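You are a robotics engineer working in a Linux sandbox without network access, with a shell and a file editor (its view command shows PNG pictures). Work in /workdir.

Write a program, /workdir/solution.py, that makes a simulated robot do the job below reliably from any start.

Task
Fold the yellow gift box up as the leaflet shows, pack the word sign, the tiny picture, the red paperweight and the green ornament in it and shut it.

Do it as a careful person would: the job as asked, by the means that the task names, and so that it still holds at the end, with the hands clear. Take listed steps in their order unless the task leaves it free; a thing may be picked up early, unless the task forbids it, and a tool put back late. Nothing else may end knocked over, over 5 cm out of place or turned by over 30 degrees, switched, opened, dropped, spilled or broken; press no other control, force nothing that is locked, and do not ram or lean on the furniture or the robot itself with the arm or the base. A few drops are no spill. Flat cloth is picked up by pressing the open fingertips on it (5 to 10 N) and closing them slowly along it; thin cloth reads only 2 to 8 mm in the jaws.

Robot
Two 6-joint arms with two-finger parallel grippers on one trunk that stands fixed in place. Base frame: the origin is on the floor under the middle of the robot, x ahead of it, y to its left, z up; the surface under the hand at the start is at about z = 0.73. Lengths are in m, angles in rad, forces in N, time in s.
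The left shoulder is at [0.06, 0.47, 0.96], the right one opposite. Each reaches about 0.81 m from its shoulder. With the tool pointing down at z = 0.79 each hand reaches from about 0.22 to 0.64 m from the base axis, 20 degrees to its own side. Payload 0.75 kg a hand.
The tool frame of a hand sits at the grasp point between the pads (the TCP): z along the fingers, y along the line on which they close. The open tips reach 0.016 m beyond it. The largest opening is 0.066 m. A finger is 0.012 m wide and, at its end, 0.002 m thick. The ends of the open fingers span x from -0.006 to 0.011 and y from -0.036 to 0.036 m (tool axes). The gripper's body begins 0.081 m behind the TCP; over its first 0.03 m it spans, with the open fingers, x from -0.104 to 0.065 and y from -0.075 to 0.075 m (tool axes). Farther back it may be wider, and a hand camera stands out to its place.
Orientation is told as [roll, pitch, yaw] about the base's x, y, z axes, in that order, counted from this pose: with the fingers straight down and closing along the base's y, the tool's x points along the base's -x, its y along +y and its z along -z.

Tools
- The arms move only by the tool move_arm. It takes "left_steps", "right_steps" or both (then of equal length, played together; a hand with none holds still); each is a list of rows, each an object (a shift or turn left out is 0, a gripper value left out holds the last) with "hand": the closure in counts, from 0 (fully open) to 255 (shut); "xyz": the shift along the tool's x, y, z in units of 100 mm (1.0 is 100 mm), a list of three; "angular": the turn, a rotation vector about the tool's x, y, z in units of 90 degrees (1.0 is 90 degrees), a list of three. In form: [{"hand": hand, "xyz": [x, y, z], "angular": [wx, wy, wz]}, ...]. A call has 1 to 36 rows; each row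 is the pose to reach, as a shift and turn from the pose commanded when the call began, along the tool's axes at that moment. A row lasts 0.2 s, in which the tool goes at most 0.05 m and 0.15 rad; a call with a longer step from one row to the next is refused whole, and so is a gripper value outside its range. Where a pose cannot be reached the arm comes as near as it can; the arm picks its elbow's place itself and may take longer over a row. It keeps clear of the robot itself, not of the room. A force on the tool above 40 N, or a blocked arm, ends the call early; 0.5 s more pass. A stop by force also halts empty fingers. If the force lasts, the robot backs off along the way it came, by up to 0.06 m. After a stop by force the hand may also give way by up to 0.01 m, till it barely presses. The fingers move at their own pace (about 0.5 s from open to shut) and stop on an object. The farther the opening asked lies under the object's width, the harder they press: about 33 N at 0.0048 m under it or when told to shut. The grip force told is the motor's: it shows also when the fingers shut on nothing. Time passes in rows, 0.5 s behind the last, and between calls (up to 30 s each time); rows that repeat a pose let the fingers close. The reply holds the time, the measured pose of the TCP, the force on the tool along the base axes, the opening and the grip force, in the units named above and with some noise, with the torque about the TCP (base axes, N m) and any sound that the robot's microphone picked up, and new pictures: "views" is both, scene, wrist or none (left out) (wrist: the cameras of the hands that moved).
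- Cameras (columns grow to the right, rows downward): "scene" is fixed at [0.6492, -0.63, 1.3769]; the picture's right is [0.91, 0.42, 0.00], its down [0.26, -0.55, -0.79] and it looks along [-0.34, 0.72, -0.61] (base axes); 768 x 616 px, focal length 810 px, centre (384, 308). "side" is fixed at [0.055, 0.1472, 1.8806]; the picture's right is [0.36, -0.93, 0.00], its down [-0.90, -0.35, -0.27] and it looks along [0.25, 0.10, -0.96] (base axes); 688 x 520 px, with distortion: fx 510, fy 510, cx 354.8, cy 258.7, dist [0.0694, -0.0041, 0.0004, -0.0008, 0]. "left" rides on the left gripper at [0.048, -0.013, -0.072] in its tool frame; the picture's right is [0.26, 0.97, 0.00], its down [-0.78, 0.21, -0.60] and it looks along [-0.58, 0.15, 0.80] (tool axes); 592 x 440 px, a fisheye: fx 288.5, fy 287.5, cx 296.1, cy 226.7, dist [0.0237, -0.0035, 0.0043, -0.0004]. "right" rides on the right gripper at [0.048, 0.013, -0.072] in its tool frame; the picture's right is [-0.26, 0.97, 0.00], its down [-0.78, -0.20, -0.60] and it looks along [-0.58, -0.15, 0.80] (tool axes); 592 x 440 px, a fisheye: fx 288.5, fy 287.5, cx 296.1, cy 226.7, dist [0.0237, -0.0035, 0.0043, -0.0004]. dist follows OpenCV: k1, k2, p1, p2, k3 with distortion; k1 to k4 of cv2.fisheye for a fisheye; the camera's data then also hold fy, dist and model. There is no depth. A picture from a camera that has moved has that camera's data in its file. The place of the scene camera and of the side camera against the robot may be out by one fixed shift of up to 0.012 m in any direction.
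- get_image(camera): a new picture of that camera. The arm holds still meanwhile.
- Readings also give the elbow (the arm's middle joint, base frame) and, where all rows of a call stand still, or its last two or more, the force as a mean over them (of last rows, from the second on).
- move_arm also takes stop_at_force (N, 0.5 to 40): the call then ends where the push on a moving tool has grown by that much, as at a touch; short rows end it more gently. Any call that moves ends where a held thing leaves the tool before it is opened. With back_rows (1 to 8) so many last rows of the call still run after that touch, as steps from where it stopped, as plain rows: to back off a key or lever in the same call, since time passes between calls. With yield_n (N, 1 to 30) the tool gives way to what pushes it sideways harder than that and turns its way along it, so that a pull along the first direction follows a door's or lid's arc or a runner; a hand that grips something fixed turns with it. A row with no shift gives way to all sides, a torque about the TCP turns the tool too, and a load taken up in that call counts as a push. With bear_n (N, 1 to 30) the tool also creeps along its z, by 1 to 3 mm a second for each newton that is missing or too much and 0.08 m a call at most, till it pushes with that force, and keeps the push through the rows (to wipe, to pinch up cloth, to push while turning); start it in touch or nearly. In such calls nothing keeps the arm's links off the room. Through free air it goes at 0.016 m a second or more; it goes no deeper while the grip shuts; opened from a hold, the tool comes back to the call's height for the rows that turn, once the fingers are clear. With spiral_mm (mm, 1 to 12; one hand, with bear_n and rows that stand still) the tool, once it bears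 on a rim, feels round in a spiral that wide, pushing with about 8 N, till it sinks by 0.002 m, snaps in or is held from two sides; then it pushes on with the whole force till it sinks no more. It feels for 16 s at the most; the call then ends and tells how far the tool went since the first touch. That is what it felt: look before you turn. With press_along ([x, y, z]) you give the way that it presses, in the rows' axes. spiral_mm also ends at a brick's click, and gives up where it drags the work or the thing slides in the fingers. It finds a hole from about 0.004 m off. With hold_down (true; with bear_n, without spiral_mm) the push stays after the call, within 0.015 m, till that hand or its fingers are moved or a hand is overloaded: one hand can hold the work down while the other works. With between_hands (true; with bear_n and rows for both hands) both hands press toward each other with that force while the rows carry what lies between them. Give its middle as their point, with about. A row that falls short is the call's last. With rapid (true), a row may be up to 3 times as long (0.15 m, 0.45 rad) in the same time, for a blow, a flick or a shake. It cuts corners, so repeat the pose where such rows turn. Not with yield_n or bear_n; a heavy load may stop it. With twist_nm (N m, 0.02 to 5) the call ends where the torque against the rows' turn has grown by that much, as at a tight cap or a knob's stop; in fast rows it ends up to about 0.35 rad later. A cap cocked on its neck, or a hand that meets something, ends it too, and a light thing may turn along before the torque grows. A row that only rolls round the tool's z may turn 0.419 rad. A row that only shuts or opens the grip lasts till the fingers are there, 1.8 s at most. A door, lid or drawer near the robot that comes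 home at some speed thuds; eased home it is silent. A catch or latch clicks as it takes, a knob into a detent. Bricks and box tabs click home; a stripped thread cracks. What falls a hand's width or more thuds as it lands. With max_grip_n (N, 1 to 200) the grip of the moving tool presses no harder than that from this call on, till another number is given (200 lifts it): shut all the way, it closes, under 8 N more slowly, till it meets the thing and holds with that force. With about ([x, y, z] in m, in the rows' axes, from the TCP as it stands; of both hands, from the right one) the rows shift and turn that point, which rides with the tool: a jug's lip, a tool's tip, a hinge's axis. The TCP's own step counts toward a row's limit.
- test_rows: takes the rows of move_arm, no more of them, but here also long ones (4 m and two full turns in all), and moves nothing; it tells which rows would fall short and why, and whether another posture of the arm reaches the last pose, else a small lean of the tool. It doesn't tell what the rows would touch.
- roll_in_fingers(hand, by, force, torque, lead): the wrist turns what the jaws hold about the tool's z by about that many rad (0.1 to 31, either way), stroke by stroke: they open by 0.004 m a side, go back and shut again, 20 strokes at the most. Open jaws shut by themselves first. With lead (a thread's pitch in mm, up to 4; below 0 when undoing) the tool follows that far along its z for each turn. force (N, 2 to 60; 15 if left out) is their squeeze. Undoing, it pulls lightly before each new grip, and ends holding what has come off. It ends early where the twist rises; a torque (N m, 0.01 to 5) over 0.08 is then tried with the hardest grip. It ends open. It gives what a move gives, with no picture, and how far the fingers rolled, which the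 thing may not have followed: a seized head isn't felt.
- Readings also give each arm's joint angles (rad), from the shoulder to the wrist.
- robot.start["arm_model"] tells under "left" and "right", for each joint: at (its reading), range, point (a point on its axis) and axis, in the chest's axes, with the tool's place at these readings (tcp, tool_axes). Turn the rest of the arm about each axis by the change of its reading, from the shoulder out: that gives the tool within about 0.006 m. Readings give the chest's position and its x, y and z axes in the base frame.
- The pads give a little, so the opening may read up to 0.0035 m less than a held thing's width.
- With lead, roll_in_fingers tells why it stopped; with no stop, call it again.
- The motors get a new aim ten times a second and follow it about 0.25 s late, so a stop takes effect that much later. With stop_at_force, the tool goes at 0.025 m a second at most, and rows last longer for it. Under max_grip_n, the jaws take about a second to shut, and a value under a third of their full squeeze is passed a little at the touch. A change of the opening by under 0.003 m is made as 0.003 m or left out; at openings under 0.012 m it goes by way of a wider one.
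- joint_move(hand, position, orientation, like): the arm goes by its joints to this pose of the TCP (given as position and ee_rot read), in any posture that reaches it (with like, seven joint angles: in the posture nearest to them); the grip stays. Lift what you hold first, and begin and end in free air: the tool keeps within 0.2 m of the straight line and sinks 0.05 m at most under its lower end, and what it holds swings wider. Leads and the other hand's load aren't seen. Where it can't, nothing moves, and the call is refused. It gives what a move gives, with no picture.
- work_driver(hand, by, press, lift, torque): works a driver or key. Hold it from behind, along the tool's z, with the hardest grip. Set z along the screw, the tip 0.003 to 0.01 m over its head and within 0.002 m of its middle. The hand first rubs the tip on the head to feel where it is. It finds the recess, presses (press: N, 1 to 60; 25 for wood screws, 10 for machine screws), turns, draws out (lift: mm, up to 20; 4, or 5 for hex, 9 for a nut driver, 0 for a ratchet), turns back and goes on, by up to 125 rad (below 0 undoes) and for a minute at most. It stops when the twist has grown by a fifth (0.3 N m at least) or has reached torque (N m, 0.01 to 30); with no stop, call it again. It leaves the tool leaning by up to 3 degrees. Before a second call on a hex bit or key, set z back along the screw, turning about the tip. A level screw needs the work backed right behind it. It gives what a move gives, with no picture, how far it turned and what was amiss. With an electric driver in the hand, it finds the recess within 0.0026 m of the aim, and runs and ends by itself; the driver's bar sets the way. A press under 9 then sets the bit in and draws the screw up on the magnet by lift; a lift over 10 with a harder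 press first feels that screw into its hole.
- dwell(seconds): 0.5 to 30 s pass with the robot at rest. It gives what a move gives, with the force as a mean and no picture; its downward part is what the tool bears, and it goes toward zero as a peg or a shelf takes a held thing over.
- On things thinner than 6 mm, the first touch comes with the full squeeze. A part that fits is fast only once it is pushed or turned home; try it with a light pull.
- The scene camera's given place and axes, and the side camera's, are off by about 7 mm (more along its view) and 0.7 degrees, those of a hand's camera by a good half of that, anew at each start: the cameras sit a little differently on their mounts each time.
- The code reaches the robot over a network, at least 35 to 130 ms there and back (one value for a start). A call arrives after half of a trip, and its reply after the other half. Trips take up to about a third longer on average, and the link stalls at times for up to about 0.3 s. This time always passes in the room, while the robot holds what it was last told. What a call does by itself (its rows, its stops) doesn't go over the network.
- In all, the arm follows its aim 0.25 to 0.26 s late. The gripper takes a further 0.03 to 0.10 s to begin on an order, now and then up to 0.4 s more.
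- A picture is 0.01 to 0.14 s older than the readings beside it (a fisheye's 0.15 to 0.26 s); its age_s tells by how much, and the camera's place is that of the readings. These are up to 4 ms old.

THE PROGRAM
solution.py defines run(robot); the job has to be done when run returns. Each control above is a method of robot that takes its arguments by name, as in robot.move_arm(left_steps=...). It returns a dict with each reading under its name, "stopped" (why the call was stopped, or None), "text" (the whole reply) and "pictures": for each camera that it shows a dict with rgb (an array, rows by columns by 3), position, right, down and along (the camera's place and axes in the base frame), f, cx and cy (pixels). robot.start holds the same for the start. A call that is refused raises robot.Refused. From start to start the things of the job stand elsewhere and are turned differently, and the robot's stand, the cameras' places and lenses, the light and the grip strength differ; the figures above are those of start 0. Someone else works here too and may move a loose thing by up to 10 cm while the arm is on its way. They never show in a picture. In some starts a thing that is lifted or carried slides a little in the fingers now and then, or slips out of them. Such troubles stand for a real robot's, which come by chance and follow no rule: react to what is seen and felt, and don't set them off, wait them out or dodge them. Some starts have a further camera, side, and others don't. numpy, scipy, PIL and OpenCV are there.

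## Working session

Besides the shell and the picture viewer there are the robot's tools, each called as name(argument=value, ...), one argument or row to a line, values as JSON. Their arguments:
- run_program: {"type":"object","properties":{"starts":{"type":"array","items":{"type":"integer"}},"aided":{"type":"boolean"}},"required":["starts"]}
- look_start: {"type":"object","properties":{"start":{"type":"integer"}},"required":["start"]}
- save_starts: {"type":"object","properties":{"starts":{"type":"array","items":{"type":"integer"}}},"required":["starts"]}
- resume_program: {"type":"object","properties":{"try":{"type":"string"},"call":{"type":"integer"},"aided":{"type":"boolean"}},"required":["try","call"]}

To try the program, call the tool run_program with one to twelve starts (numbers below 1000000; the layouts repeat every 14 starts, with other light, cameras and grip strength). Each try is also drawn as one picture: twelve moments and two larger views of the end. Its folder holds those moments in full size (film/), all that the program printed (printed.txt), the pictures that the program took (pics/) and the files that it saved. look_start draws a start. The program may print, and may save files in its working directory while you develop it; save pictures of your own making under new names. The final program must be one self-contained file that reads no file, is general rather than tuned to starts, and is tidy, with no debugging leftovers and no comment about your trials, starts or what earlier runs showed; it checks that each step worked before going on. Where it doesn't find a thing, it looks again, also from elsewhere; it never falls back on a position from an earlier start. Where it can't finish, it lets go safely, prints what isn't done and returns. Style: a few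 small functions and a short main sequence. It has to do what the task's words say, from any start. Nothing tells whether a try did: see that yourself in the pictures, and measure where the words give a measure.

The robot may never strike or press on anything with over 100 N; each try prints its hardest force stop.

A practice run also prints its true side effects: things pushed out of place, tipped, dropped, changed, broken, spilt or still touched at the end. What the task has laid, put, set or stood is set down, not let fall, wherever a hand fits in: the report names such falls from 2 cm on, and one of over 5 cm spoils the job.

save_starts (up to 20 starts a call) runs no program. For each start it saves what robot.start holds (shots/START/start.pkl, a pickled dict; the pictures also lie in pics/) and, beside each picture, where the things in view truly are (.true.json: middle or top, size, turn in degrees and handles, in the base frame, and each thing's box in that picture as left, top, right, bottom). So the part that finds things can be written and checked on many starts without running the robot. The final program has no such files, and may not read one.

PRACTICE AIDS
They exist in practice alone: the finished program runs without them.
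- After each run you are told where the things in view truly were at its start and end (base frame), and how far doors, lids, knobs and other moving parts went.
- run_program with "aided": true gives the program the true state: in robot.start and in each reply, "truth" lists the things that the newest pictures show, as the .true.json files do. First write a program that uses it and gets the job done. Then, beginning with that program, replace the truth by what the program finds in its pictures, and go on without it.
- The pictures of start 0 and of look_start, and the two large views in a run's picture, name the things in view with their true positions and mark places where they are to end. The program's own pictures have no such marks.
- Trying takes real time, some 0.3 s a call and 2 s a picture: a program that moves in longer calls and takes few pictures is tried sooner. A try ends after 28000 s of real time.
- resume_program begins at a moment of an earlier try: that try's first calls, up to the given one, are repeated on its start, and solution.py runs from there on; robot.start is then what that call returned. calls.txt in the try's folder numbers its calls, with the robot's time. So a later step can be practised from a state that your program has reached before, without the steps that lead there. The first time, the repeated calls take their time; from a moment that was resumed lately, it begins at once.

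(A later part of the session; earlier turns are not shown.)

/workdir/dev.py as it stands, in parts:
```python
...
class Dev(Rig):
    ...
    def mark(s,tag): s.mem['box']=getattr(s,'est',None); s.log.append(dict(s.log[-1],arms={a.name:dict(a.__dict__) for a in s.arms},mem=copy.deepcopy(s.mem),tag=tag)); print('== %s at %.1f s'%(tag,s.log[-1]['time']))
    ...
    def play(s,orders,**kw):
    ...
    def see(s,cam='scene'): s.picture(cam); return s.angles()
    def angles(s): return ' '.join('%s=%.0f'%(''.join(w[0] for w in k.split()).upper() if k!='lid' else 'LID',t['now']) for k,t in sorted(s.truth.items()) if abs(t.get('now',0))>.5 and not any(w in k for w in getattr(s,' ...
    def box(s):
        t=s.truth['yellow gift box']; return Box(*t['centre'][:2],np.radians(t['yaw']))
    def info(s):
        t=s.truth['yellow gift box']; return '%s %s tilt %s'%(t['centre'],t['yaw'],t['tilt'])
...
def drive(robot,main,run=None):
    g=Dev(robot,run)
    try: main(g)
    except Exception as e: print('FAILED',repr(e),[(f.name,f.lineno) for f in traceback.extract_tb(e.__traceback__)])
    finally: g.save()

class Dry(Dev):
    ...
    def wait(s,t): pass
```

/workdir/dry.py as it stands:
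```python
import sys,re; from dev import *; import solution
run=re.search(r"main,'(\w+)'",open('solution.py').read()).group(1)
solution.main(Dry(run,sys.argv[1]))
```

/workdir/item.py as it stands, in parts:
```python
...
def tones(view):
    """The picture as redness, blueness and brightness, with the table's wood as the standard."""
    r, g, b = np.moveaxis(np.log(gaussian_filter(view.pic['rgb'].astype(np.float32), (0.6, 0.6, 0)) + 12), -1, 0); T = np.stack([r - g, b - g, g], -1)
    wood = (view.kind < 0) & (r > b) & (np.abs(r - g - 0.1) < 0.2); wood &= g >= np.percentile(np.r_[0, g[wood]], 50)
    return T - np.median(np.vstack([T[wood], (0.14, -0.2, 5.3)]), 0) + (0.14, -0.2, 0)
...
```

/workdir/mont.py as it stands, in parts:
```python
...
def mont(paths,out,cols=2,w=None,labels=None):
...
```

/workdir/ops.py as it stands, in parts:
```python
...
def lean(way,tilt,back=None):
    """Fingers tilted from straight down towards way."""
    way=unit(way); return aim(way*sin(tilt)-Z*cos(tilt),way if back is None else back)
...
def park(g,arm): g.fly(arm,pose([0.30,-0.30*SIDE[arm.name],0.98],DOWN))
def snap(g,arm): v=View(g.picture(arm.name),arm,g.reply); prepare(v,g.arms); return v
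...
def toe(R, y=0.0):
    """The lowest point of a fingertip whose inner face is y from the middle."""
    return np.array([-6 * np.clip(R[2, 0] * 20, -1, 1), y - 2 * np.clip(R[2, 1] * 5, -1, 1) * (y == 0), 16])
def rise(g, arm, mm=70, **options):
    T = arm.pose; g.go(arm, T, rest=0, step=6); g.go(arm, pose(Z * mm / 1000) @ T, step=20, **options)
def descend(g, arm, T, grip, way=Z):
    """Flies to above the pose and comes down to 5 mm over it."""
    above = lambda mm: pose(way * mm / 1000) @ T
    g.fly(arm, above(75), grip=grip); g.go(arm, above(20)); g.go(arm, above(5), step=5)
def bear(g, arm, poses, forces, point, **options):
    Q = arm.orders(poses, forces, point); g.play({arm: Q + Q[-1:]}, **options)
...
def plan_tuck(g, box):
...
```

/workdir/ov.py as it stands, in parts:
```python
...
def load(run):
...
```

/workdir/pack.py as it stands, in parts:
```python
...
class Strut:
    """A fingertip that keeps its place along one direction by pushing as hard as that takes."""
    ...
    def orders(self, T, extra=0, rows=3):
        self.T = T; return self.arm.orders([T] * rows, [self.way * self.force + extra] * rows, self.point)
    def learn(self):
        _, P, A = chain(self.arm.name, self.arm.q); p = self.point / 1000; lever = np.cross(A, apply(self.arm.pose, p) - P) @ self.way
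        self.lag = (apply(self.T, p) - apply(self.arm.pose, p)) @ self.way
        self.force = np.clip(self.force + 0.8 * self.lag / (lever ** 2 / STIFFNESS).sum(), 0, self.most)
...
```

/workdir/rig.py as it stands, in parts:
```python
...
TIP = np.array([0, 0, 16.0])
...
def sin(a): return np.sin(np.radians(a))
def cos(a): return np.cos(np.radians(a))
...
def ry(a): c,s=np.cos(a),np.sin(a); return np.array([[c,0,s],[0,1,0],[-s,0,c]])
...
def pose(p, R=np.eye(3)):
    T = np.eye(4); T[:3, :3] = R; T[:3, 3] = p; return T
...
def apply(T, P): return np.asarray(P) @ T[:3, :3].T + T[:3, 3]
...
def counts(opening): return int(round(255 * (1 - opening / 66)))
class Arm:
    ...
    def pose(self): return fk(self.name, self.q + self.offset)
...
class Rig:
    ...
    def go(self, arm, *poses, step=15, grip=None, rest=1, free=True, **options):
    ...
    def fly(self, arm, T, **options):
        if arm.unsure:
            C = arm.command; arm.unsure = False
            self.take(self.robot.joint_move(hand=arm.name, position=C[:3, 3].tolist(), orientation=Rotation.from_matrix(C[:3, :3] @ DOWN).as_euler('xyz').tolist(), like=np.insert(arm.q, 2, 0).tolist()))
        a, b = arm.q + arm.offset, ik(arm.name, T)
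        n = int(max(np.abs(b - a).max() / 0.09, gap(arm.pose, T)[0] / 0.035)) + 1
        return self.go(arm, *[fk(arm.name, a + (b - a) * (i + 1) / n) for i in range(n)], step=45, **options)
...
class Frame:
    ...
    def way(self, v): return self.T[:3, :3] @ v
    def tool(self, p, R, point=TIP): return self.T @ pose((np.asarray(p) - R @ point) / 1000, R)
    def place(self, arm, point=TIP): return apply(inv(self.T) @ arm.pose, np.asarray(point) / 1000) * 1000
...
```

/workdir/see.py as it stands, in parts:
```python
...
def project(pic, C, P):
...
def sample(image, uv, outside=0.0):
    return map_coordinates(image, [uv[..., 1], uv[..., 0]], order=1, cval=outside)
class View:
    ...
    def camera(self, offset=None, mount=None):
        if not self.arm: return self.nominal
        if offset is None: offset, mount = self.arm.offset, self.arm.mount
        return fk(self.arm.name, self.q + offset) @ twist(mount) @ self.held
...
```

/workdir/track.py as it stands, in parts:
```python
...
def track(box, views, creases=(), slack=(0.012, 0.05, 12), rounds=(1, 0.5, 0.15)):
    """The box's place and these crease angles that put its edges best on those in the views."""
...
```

View /workdir/pics/m.png

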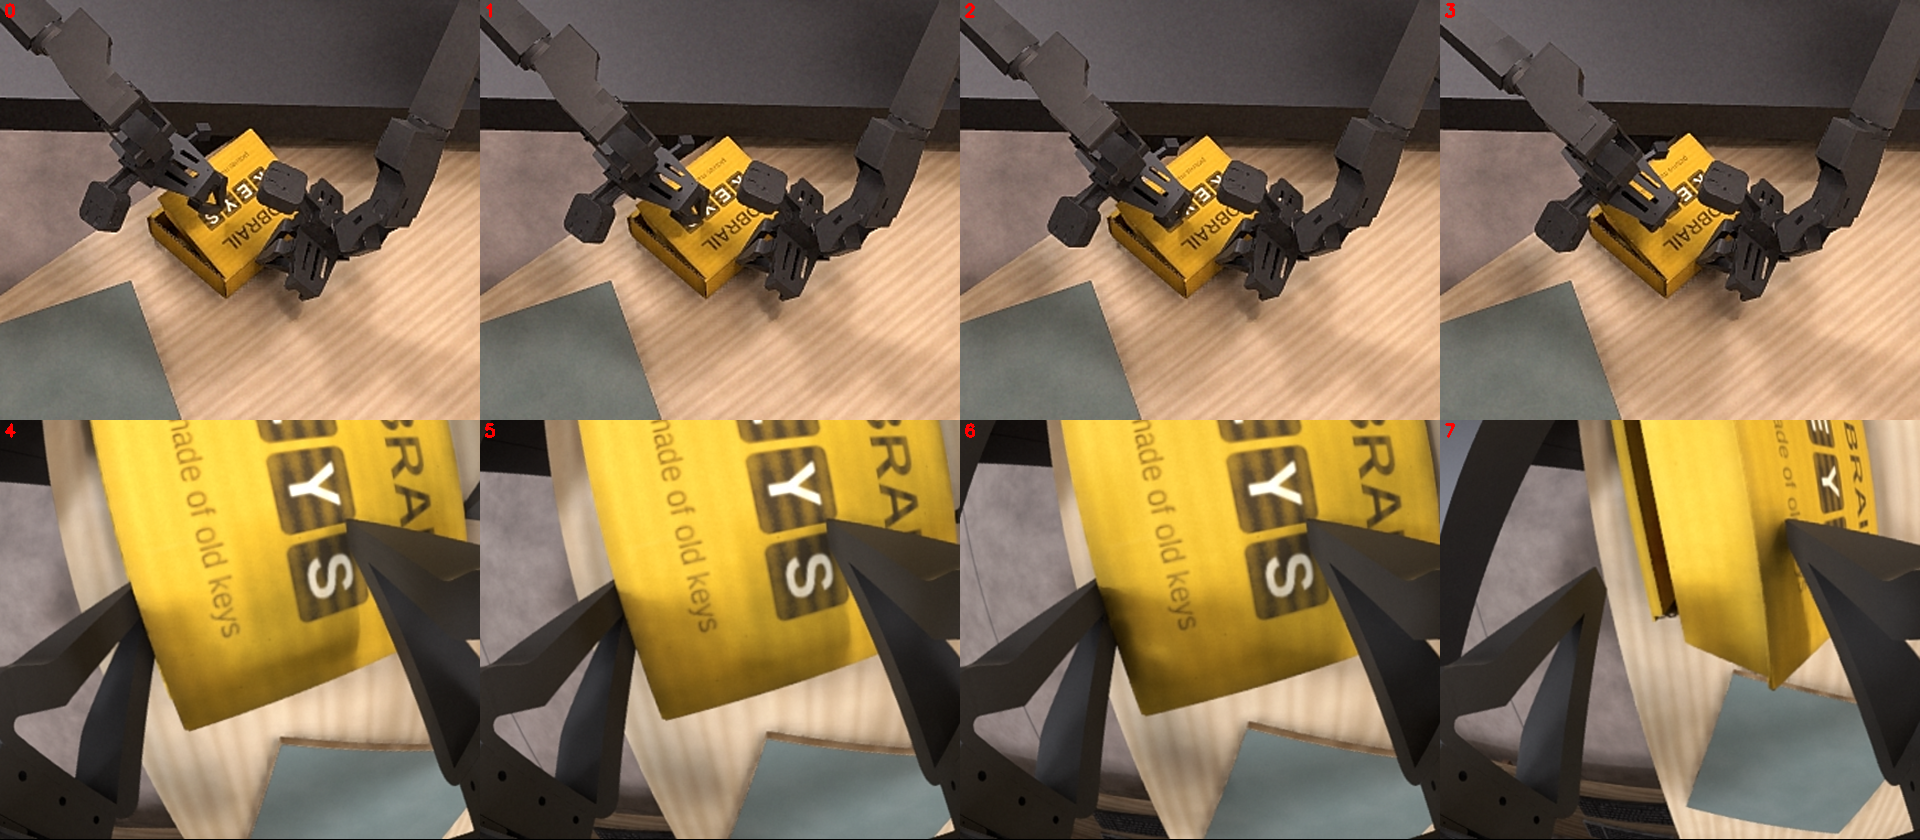

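```bash
cd /workdir
cat >> pack.py <<'E'
def straddle(box, x, cant, rise, opening, tilt):
    """The tool's pose with its rear fingertip on the lid, which is that many degrees from shut; and its front fingertip."""
    R = lean(Y, tilt, X) @ ry(np.radians(cant)); rear = np.array([0, opening / 2 * np.sign(R[1, 1]), 16])
    return box.tool((x, 70.6 - 94 * cos(rise), 43.5 + 94 * sin(rise)), R, rear), rear * (1, -1, 1)
def tuck_in(g, box):
    arm, (_, x, (_, _, cant)), other, R, _ = plan_tuck(g, box); at = lambda *a: straddle(box, x, cant, *a)
    def tell_(t=''): g.see(arm.name); g.see(); print(t, g.angles(), g.info(), box.place(arm, at(0, arm.opening, 0)[1]).round(), box.place(other, toe(R)).round())
    top = at(19, 66, 7)[0]; g.fly(arm, pose(Z * 0.075) @ top, grip=0, rest=2)
    if g.robot: box = track(box, [snap(g, arm)], ['lid']); assert box.share>.6
    top = at(19, 66, 7)[0]; g.go(arm, pose(Z * 0.03) @ top); g.go(arm, top, step=5, free=False); rise(g, other)
    back = lambda y: box.tool((x, y, 28), R, toe(R)); descend(g, other, back(92), 255); g.go(other, back(92), back(77), step=5, free=False); tell_('backed'); g.mark('backed')
    push, stay = Strut(arm, TIP, box.way(Y)), Strut(other, toe(R), box.way(-Y))
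    def both(e, opening, tilt, press):
        T, tip = at(e, opening, tilt); arm.grip = counts(opening)
        g.play({arm: push.orders(T, -Z * press), other: stay.orders(back(77))}); push.learn(); stay.learn()
        print('  (%d %d) %.1f F %.1f %.1f lag %.1f %.1f' % (e, opening, arm.opening, push.force, stay.force, push.lag * 1000, stay.lag * 1000), box.place(arm, tip)[1:].round(1))
    for o in (58, 53, 48, 44, 41, 38, 38): both(19, o, 7, 1)
    tell_('pushed')
    for e in (16, 13, 11, 9, 9): both(e, 38, 26 - e, 2)
    tell_('in')
    for o, t in ((42, 0.6), (47, 0.3), (54, 0), (62, 0)):
        push.force *= t; stay.force *= t; both(9, o, np.degrees(np.arcsin(11 / o)), 4)
    tell_('let go'); rear = at(0, 62, 0)[1] * (1, -1, 1)
    bear(g, arm, [at(e, 62, 10)[0] for e in (7, 5, 3, 1, 0, 0, 0)], [-Z * f for f in (4, 5, 6, 8, 10, 12, 12)], rear); g.wait(15); tell_('pressed')
    g.go(other, back(92), step=8, free=False); rise(g, other); park(g, other); rise(g, arm); tell_('off'); g.wait(30); tell_('later')
E
cat > solution.py <<'E'
import sys; sys.path.insert(0,'/workdir')
from dev import *; from pack import *
def run(robot): drive(robot,main,'069_start1')
def main(g):
    g.hide=['front','top','inner','ear','side']; box=g.est
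    tuck_in(g,box)
E
python3 dry.py swung | grep -E 'plan|!!|Trouble|Error'
```

```text
  plan 23 right (35, 6, 20) hold (45, 30, 0)
```

resume_program(
  try="runs/069_start1",
  call=666,
  aided=true,
)

```text
start 1: the program ran to its end; ended at 1885 s after 49 calls; force stops 0; side effects: none; picture: runs/070_start1/film.png
truly, at the start (base frame, m): yellow gift box middle [0.292, 0.093, 0.731], turned -47.0 degrees; word sign middle [0.559, -0.056, 0.75], turned -60.0 degrees; yellow gift box inside top [0.293, 0.094, 0.733], turned -47.0 degrees; tiny picture middle [0.596, -0.151, 0.748], turned -74.0 degrees; red paperweight middle [0.466, -0.092, 0.751], turned -52.0 degrees; green ornament middle [0.504, -0.179, 0.75], turned -86.0 degrees; yellow gift box back wall middle [0.358, 0.154, 0.731], turned to -0.0 degrees (shut 90.0, open 0.0); yellow gift box right back ear middle [0.429, 0.076, 0.731], turned to 0.0 degrees (shut 90.0, open 0.0); yellow gift box right side middle [0.363, 0.015, 0.731], turned to 0.0 degrees (shut 90.0, open 0.0); yellow gift box left back ear middle [0.287, 0.231, 0.731], turned to 0.0 degrees (shut 90.0, open 0.0); yellow gift box lid middle [0.421, 0.211, 0.731], turned to -0.0 degrees (shut 90.0, open 0.0); yellow gift box left side middle [0.221, 0.17, 0.731], turned to 0.0 degrees (shut 90.0, open 0.0); yellow gift box right front ear middle [0.296, -0.046, 0.731], turned to 0.0 degrees (shut 90.0, open 0.0); yellow gift box front wall middle [0.225, 0.032, 0.731], turned to -0.0 degrees (shut 90.0, open 0.0); yellow gift box right lid wing middle [0.488, 0.143, 0.731], turned to 0.0 degrees (shut 90.0, open 0.0); yellow gift box left lid wing middle [0.358, 0.283, 0.731], turned to 0.0 degrees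 (shut 90.0, open 0.0)
truly, at the end (base frame, m): yellow gift box middle [0.307, 0.062, 0.731], turned -44.0 degrees; word sign middle [0.271, 0.059, 0.744], turned 136.0 degrees; yellow gift box inside top [0.308, 0.064, 0.733], turned -44.0 degrees; tiny picture middle [0.313, 0.092, 0.742], turned 46.0 degrees; red paperweight middle [0.322, 0.013, 0.745], turned -44.0 degrees; green ornament middle [0.353, 0.056, 0.744], turned 0.0 degrees; yellow gift box wall top middle [0.26, 0.014, 0.771], turned to 86.0 degrees (shut 90.0, open 0.0); yellow gift box lid flap middle [0.266, 0.02, 0.756], turned to 86.4 degrees (shut 90.0, open 0.0); yellow gift box lid middle [0.312, 0.067, 0.771], turned to 92.7 degrees (shut 90.0, open 0.0); yellow gift box inner wall middle [0.263, 0.016, 0.752], turned to 92.9 degrees (shut 90.0, open 0.0); yellow gift box front wall middle [0.258, 0.011, 0.751], turned to 89.2 degrees (shut 90.0, open 0.0); yellow gift box right lid wing middle [0.366, 0.012, 0.757], turned to 102.9 degrees (shut 90.0, open 0.0); yellow gift box right side middle [0.368, 0.003, 0.751], turned to 91.7 degrees (shut 90.0, open 0.0); yellow gift box left front ear middle [0.216, 0.056, 0.751], turned to 89.5 degrees (shut 90.0, open 0.0); yellow gift box right back ear middle [0.399, 0.067, 0.75], turned to 89.4 degrees (shut 90.0, open 0.0); yellow gift box back wall middle [0.357, 0.114, 0.751], turned to 86.7 degrees (shut 90.0, open 0.0)
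truly, parts that move: yellow gift box back wall turns from 90 (shut) to 0 (open) degrees: -0 at the start, -0 to 90.8 on the way, 86.7 at the end; yellow gift box right back ear turns from 90 (shut) to 0 (open) degrees: 0 at the start, 0 to 94.6 on the way, 89.4 at the end; yellow gift box right side turns from 90 (shut) to 0 (open) degrees: 0 at the start, 0 to 91.8 on the way, 91.7 at the end; yellow gift box left back ear turns from 90 (shut) to 0 (open) degrees: 0 at the start, 0 to 92.8 on the way, 89.4 at the end; yellow gift box lid turns from 90 (shut) to 0 (open) degrees: -0 at the start, -3.1 to 93.8 on the way, 92.7 at the end; yellow gift box left side turns from 90 (shut) to 0 (open) degrees: 0 at the start, 0 to 89.1 on the way, 89 at the end; yellow gift box right front ear turns from 90 (shut) to 0 (open) degrees: 0 at the start, 0 to 0 on the way, 0 at the end; yellow gift box front wall turns from 90 (shut) to 0 (open) degrees: -0 at the start, -0 to 90.3 on the way, 89.2 at the end
restored 685 1783.4 1783.5 swung
  plan 23 right (35, 6, 20) hold (45, 30, 0)
backed BW=91 LLW=95 LID=71 LF=72 RLW=103 [0.311, 0.069, 0.731] -42.0 tilt 0 [ 34. -84.  65.] [35. 79. 27.]
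== backed at 1800.7 s
  (19 58) 57.7 F 0.5 0.1 lag 0.6 0.6 [-76.5  67.5]
  (19 53) 52.5 F 0.6 0.3 lag 0.2 0.6 [-71.1  68.1]
  (19 48) 47.6 F 0.8 0.3 lag 0.3 0.4 [-66.2  68.3]
  (19 44) 44.1 F 1.3 0.6 lag 0.6 1.2 [-62.5  68.6]
  (19 41) 41.5 F 1.8 1.0 lag 0.7 1.7 [-59.7  68.7]
  (19 38) 38.9 F 2.0 1.5 lag 0.3 2.4 [-56.3  69.8]
  (19 38) 38.9 F 1.6 2.1 lag -0.5 2.8 [-55.5  69.9]
pushed BW=85 LLW=95 LID=75 LF=93 RLW=103 [0.31, 0.067, 0.731] -43.0 tilt 0 [ 35. -56.  70.] [34. 80. 28.]
  (16 38) 38.9 F 2.2 2.4 lag 0.7 1.6 [-57.9  60.9]
  (13 38) 38.9 F 2.7 2.7 lag 0.6 1.2 [-58.7  54.1]
  (11 38) 38.9 F 3.5 2.9 lag 1.1 1.0 [-59.5  50. ]
  (9 38) 38.9 F 3.9 3.1 lag 0.6 0.9 [-59.2  45.9]
  (9 38) 38.9 F 3.9 3.3 lag -0.0 1.1 [-58.6  46. ]
in BW=87 LLW=95 LID=84 LF=99 RLW=103 [0.31, 0.067, 0.732] -43.0 tilt 0 [ 35. -59.  46.] [33. 78. 28.]
  (9 42) 41.8 F 2.6 1.9 lag 0.4 -0.5 [-63.2  45.3]
  (9 47) 47.0 F 0.4 0.3 lag -0.5 -1.0 [-67.4  44.7]
  (9 54) 54.5 F 0.5 0.0 lag 0.7 -0.5 [-75.8  44.3]
  (9 62) 62.6 F 0.5 0.0 lag 0.7 -0.4 [-84.   44.1]
let go BW=86 LLW=95 LID=86 LF=90 RLW=103 [0.307, 0.062, 0.731] -44.0 tilt 0 [ 37. -84.  44.] [33. 77. 29.]
pressed BW=89 LLW=95 LID=94 LF=86 RLW=103 [0.307, 0.062, 0.731] -44.0 tilt 0 [ 37. -88.  27.] [34. 77. 31.]
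off BW=87 LLW=95 LID=93 LF=86 RLW=103 [0.307, 0.062, 0.731] -44.0 tilt 0 [ 37. -88.  96.] [-167.  156.  234.]
later BW=87 LLW=95 LID=93 LF=86 RLW=103 [0.307, 0.062, 0.731] -44.0 tilt 0 [ 37. -85. 105.] [-168.  156.  235.]
```

```bash
cd /workdir
ls runs/070_start1 runs/070_start1/film
```

```text
runs/070_start1:
calls.txt
film
film.png
log.pkl
pics
pics.pkl
printed.txt
solution.py

runs/070_start1/film:
00_1539s.png
01_1627s.png
02_1715s.png
03_1784s.png
04_1801s.png
05_1810s.png
06_1816s.png
07_1821s.png
08_1839s.png
09_1854s.png
10_1885s.png
11_1885s.png
```

View /workdir/runs/070_start1/film.png

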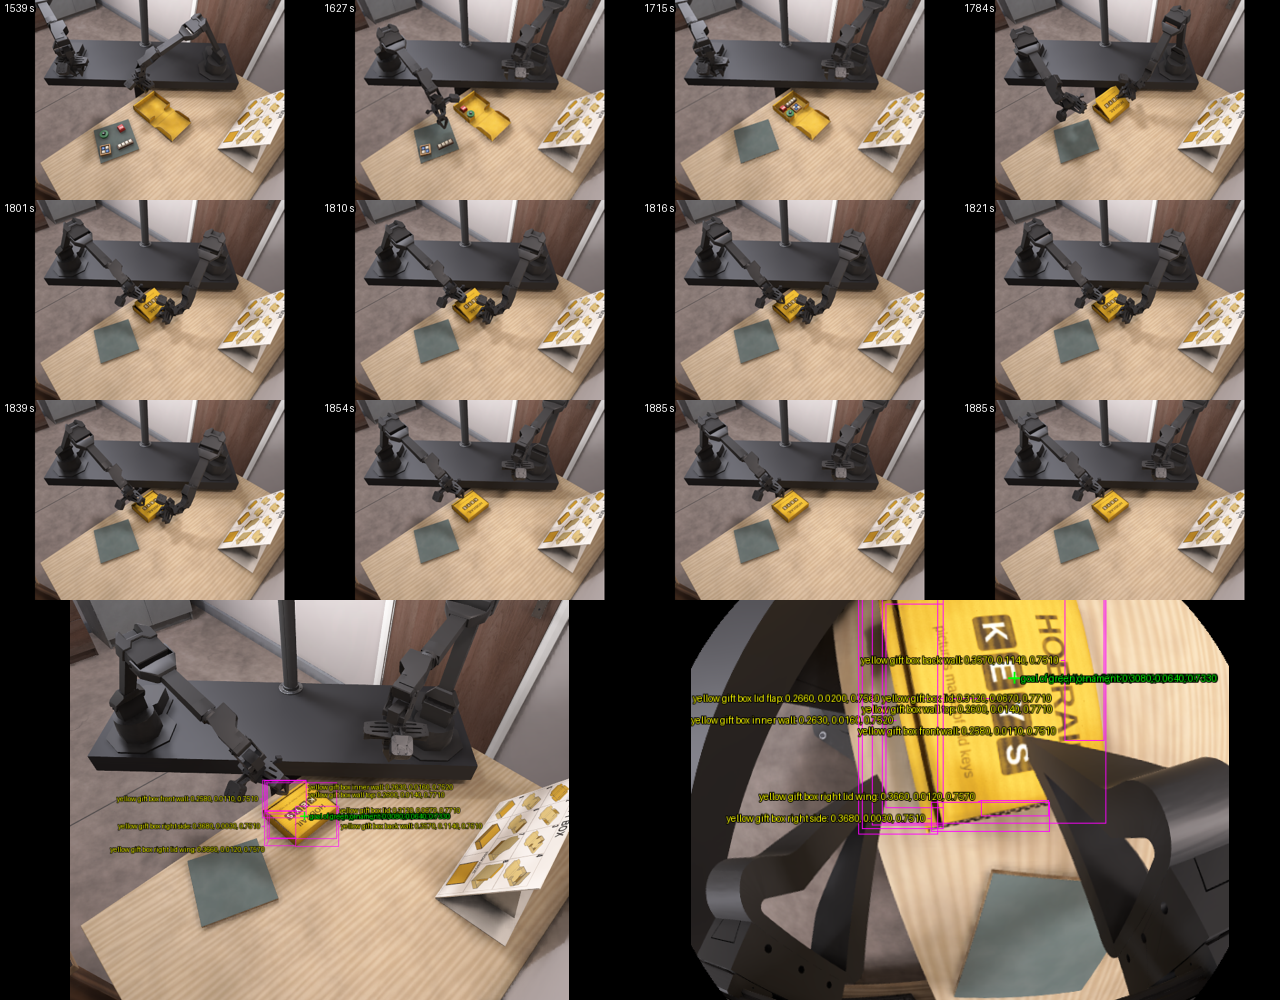

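```bash
cd /workdir && cat lay.py; python3 - <<'E'
import json,glob
for n in range(14):
    T={}
    for f in glob.glob('shots/%d/pics/*.true.json'%n):
        d=json.load(open(f)); d=d if isinstance(d,list) else d.get('things',d)
        for t in d: T[t['name']]=t
    print(n,sorted(glob.glob('shots/%d/pics/*.png'%n))[-1][-9:],[(k[:6],v.get('centre'),v.get('yaw')) for k,v in T.items() if 'board' in k or 'leaf' in k or 'sign' in k])
print([k for k in T if 'box' not in k])
E
python3 lay.py; ls -t pics | head -3
```

```text
from core import *; from geo import *; import json,glob
ims=[]
for s in range(14):
    T={}
    for f in glob.glob(f'shots/{s}/pics/*.true.json'):
        for v in json.load(open(f)).values():
            if isinstance(v,list):
                for x in v: T[x['name']]=x
    res=.003; f=f'shots/{s}/pics/000_scene.png'; p=loadpic(f)
    im=rectify(p,(0,0),-np.pi/2,(-.6,.5),(0,.9),res,.73)[:,:,::-1].copy()
    px=lambda P:np.c_[(-P[:,1]+.6)/res,(.9-P[:,0])/res].round().astype(np.int32)
    b=T['yellow gift box']; O=np.vstack([HALF,HALF[::-1]*[-1,1]])/1e3@rz(D(b['yaw']))[:2,:2].T+b['centre'][:2]
    cv2.polylines(im,[px(O)],True,(0,0,255),1)
    for n in ['word sign','tiny picture','red paperweight','green ornament']:
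        if n in T: cv2.circle(im,tuple(px(np.array([T[n]['centre']]))[0].tolist()),5,(255,0,0),1)
    for y in (-.47,.47):
        c=tuple(px(np.array([[.06,y]]))[0].tolist()); cv2.circle(im,c,int(.6/res),(0,255,0),1); cv2.circle(im,c,4,(0,255,0),-1)
    cv2.line(im,(0,int(.74/res)),(400,int(.74/res)),(255,255,0),1)
    cv2.putText(im,f"{s} {b['yaw']:.0f} {b['centre'][0]:.2f},{b['centre'][1]:.2f}",(3,15),0,.5,(255,255,255),2); ims.append(im)
ims+=[ims[0]*0]*2
cv2.imwrite('pics/m.png',np.vstack([np.hstack(ims[i:i+4]) for i in range(0,16,4)]))
0 _side.png [('word s', [0.516, -0.037, 0.75], -32.0)]
1 _side.png [('word s', [0.559, -0.056, 0.75], -60.0)]
2 _side.png [('word s', [0.566, -0.016, 0.75], -58.0)]
3 _side.png [('word s', [0.517, -0.06, 0.75], -41.0), ('gift b', [0.508, -0.123, 0.734], -47.0)]
4 _side.png [('word s', [0.598, -0.034, 0.75], -64.0)]
5 _side.png [('word s', [0.449, -0.223, 0.75], -79.0)]
6 _side.png [('word s', [0.516, -0.043, 0.75], -36.0)]
7 _side.png [('word s', [0.506, -0.021, 0.75], -32.0)]
8 _side.png [('word s', [0.541, -0.05, 0.75], -53.0)]
9 _side.png [('word s', [0.552, -0.026, 0.75], -42.0), ('gift b', [0.541, -0.089, 0.734], -48.0)]
10 _side.png [('word s', [0.606, -0.049, 0.75], -56.0)]
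11 _side.png [('word s', [0.537, -0.069, 0.75], -48.0), ('gift b', [0.52, -0.13, 0.734], -54.0)]
12 _side.png [('word s', [0.507, -0.035, 0.75], -30.0), ('gift b', [0.51, -0.099, 0.734], -36.0)]
13 _side.png [('word s', [0.504, -0.056, 0.75], -33.0)]
['word sign', 'tiny picture', 'red paperweight', 'green ornament']
m.png
leaf5.png
all_side.png
```

View /workdir/pics/m.png

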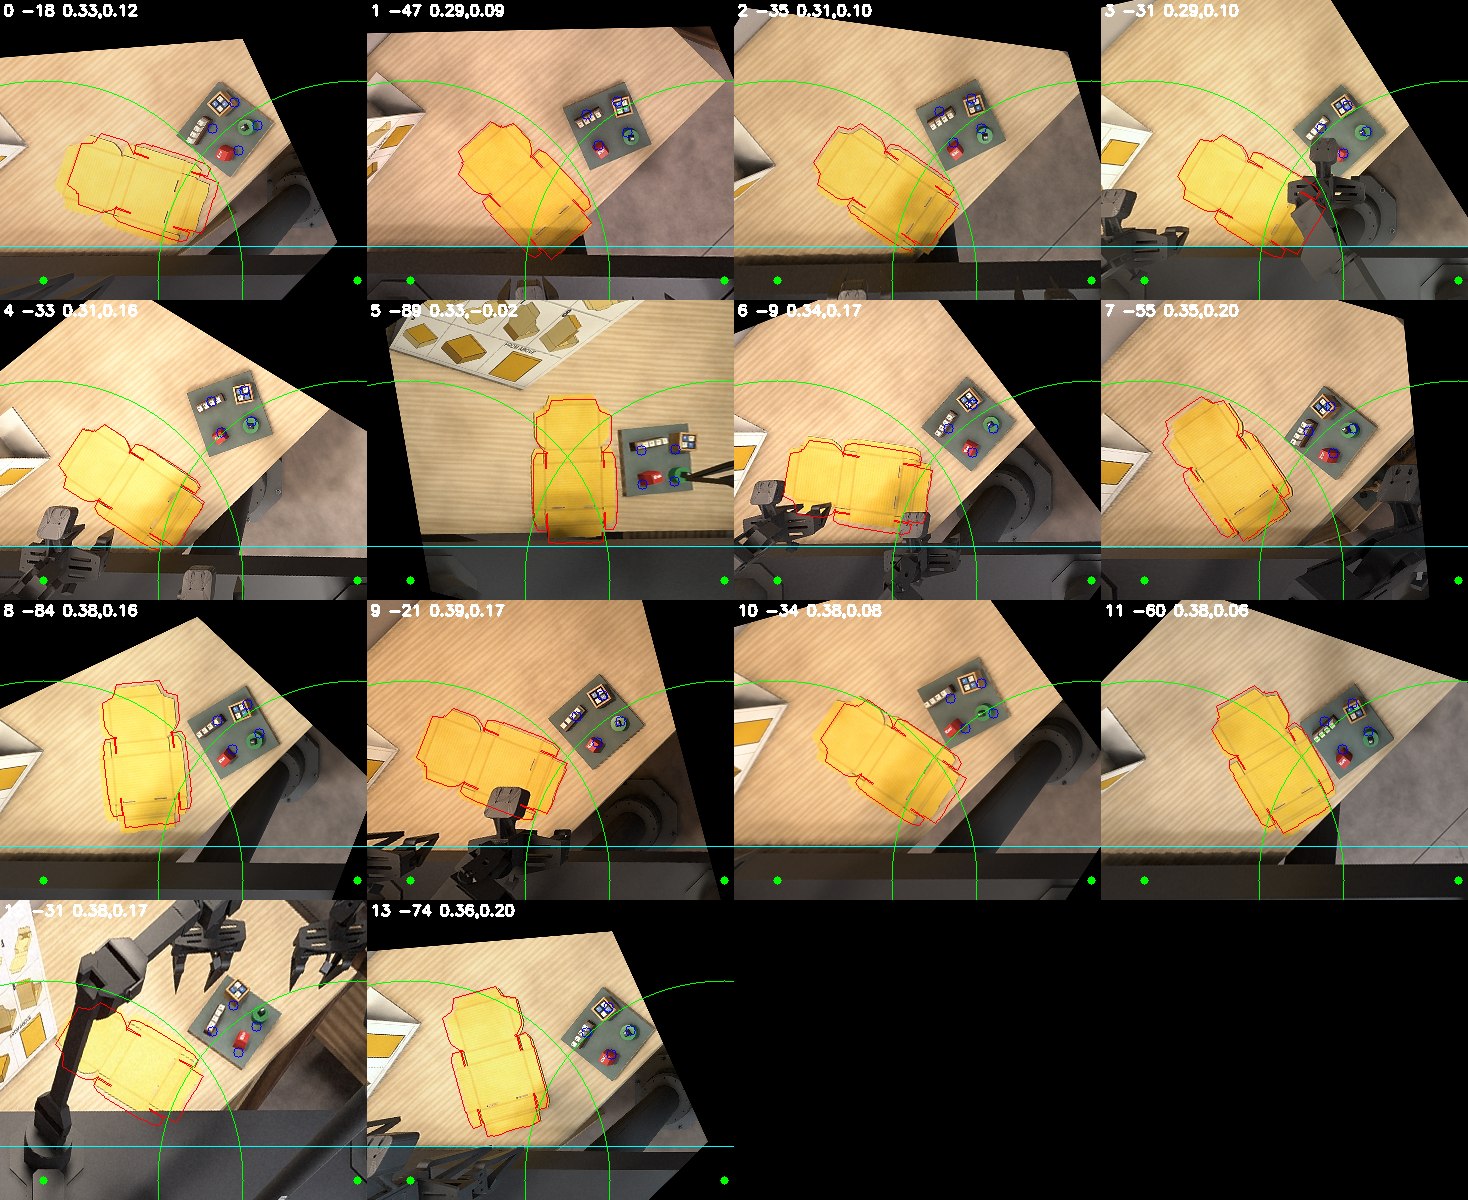

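```bash
cd /workdir && cat > t6.py <<'E'
from ov import *; from item import *
cell=.005; x,y=np.meshgrid(np.arange(0,.9,cell),np.arange(-.55,.75,cell),indexing='ij'); G=np.stack([x,y,np.full_like(x,TABLE)],-1)
ims=[]
for n in (0,3,5,6,8,9,11,13):
    V=[v for v in load('068_start%d'%n) if v.arm]; last=V[-1].rec['arms']
    for v in V: v.arm.offset,v.arm.mount=last[v.arm.name]['offset'],last[v.arm.name]['mount']
    V=V[:12]; S=[]
    for v in V:
        C=v.camera(); uv=project(v.pic,C,G); T=tones(v); ray=apply(inv(C),G); ok=(sample(v.open,uv)>.5)&(ray[...,2]>.42*norm(ray,axis=-1))
        t=np.stack([sample(T[...,i],uv) for i in range(3)],-1); t[~ok]=np.nan; S.append(t)
    M=np.nan_to_num(np.nanmedian(S,0),nan=-9)
    im=np.clip(np.stack([np.exp(M[...,2]+M[...,1]),np.exp(M[...,2]),np.exp(M[...,2]+M[...,0])],-1)*190,0,255).astype(np.uint8)
    yel=np.clip((-M[...,1])*600,0,255).astype(np.uint8)
    ims+=[im[::-1,::-1].copy(),cv2.applyColorMap(yel,cv2.COLORMAP_JET)[::-1,::-1].copy()]
mont.mont(ims,'pics/m.png',4,400)
E
python3 t6.py 2>/dev/null
```

```text
(no output)
```

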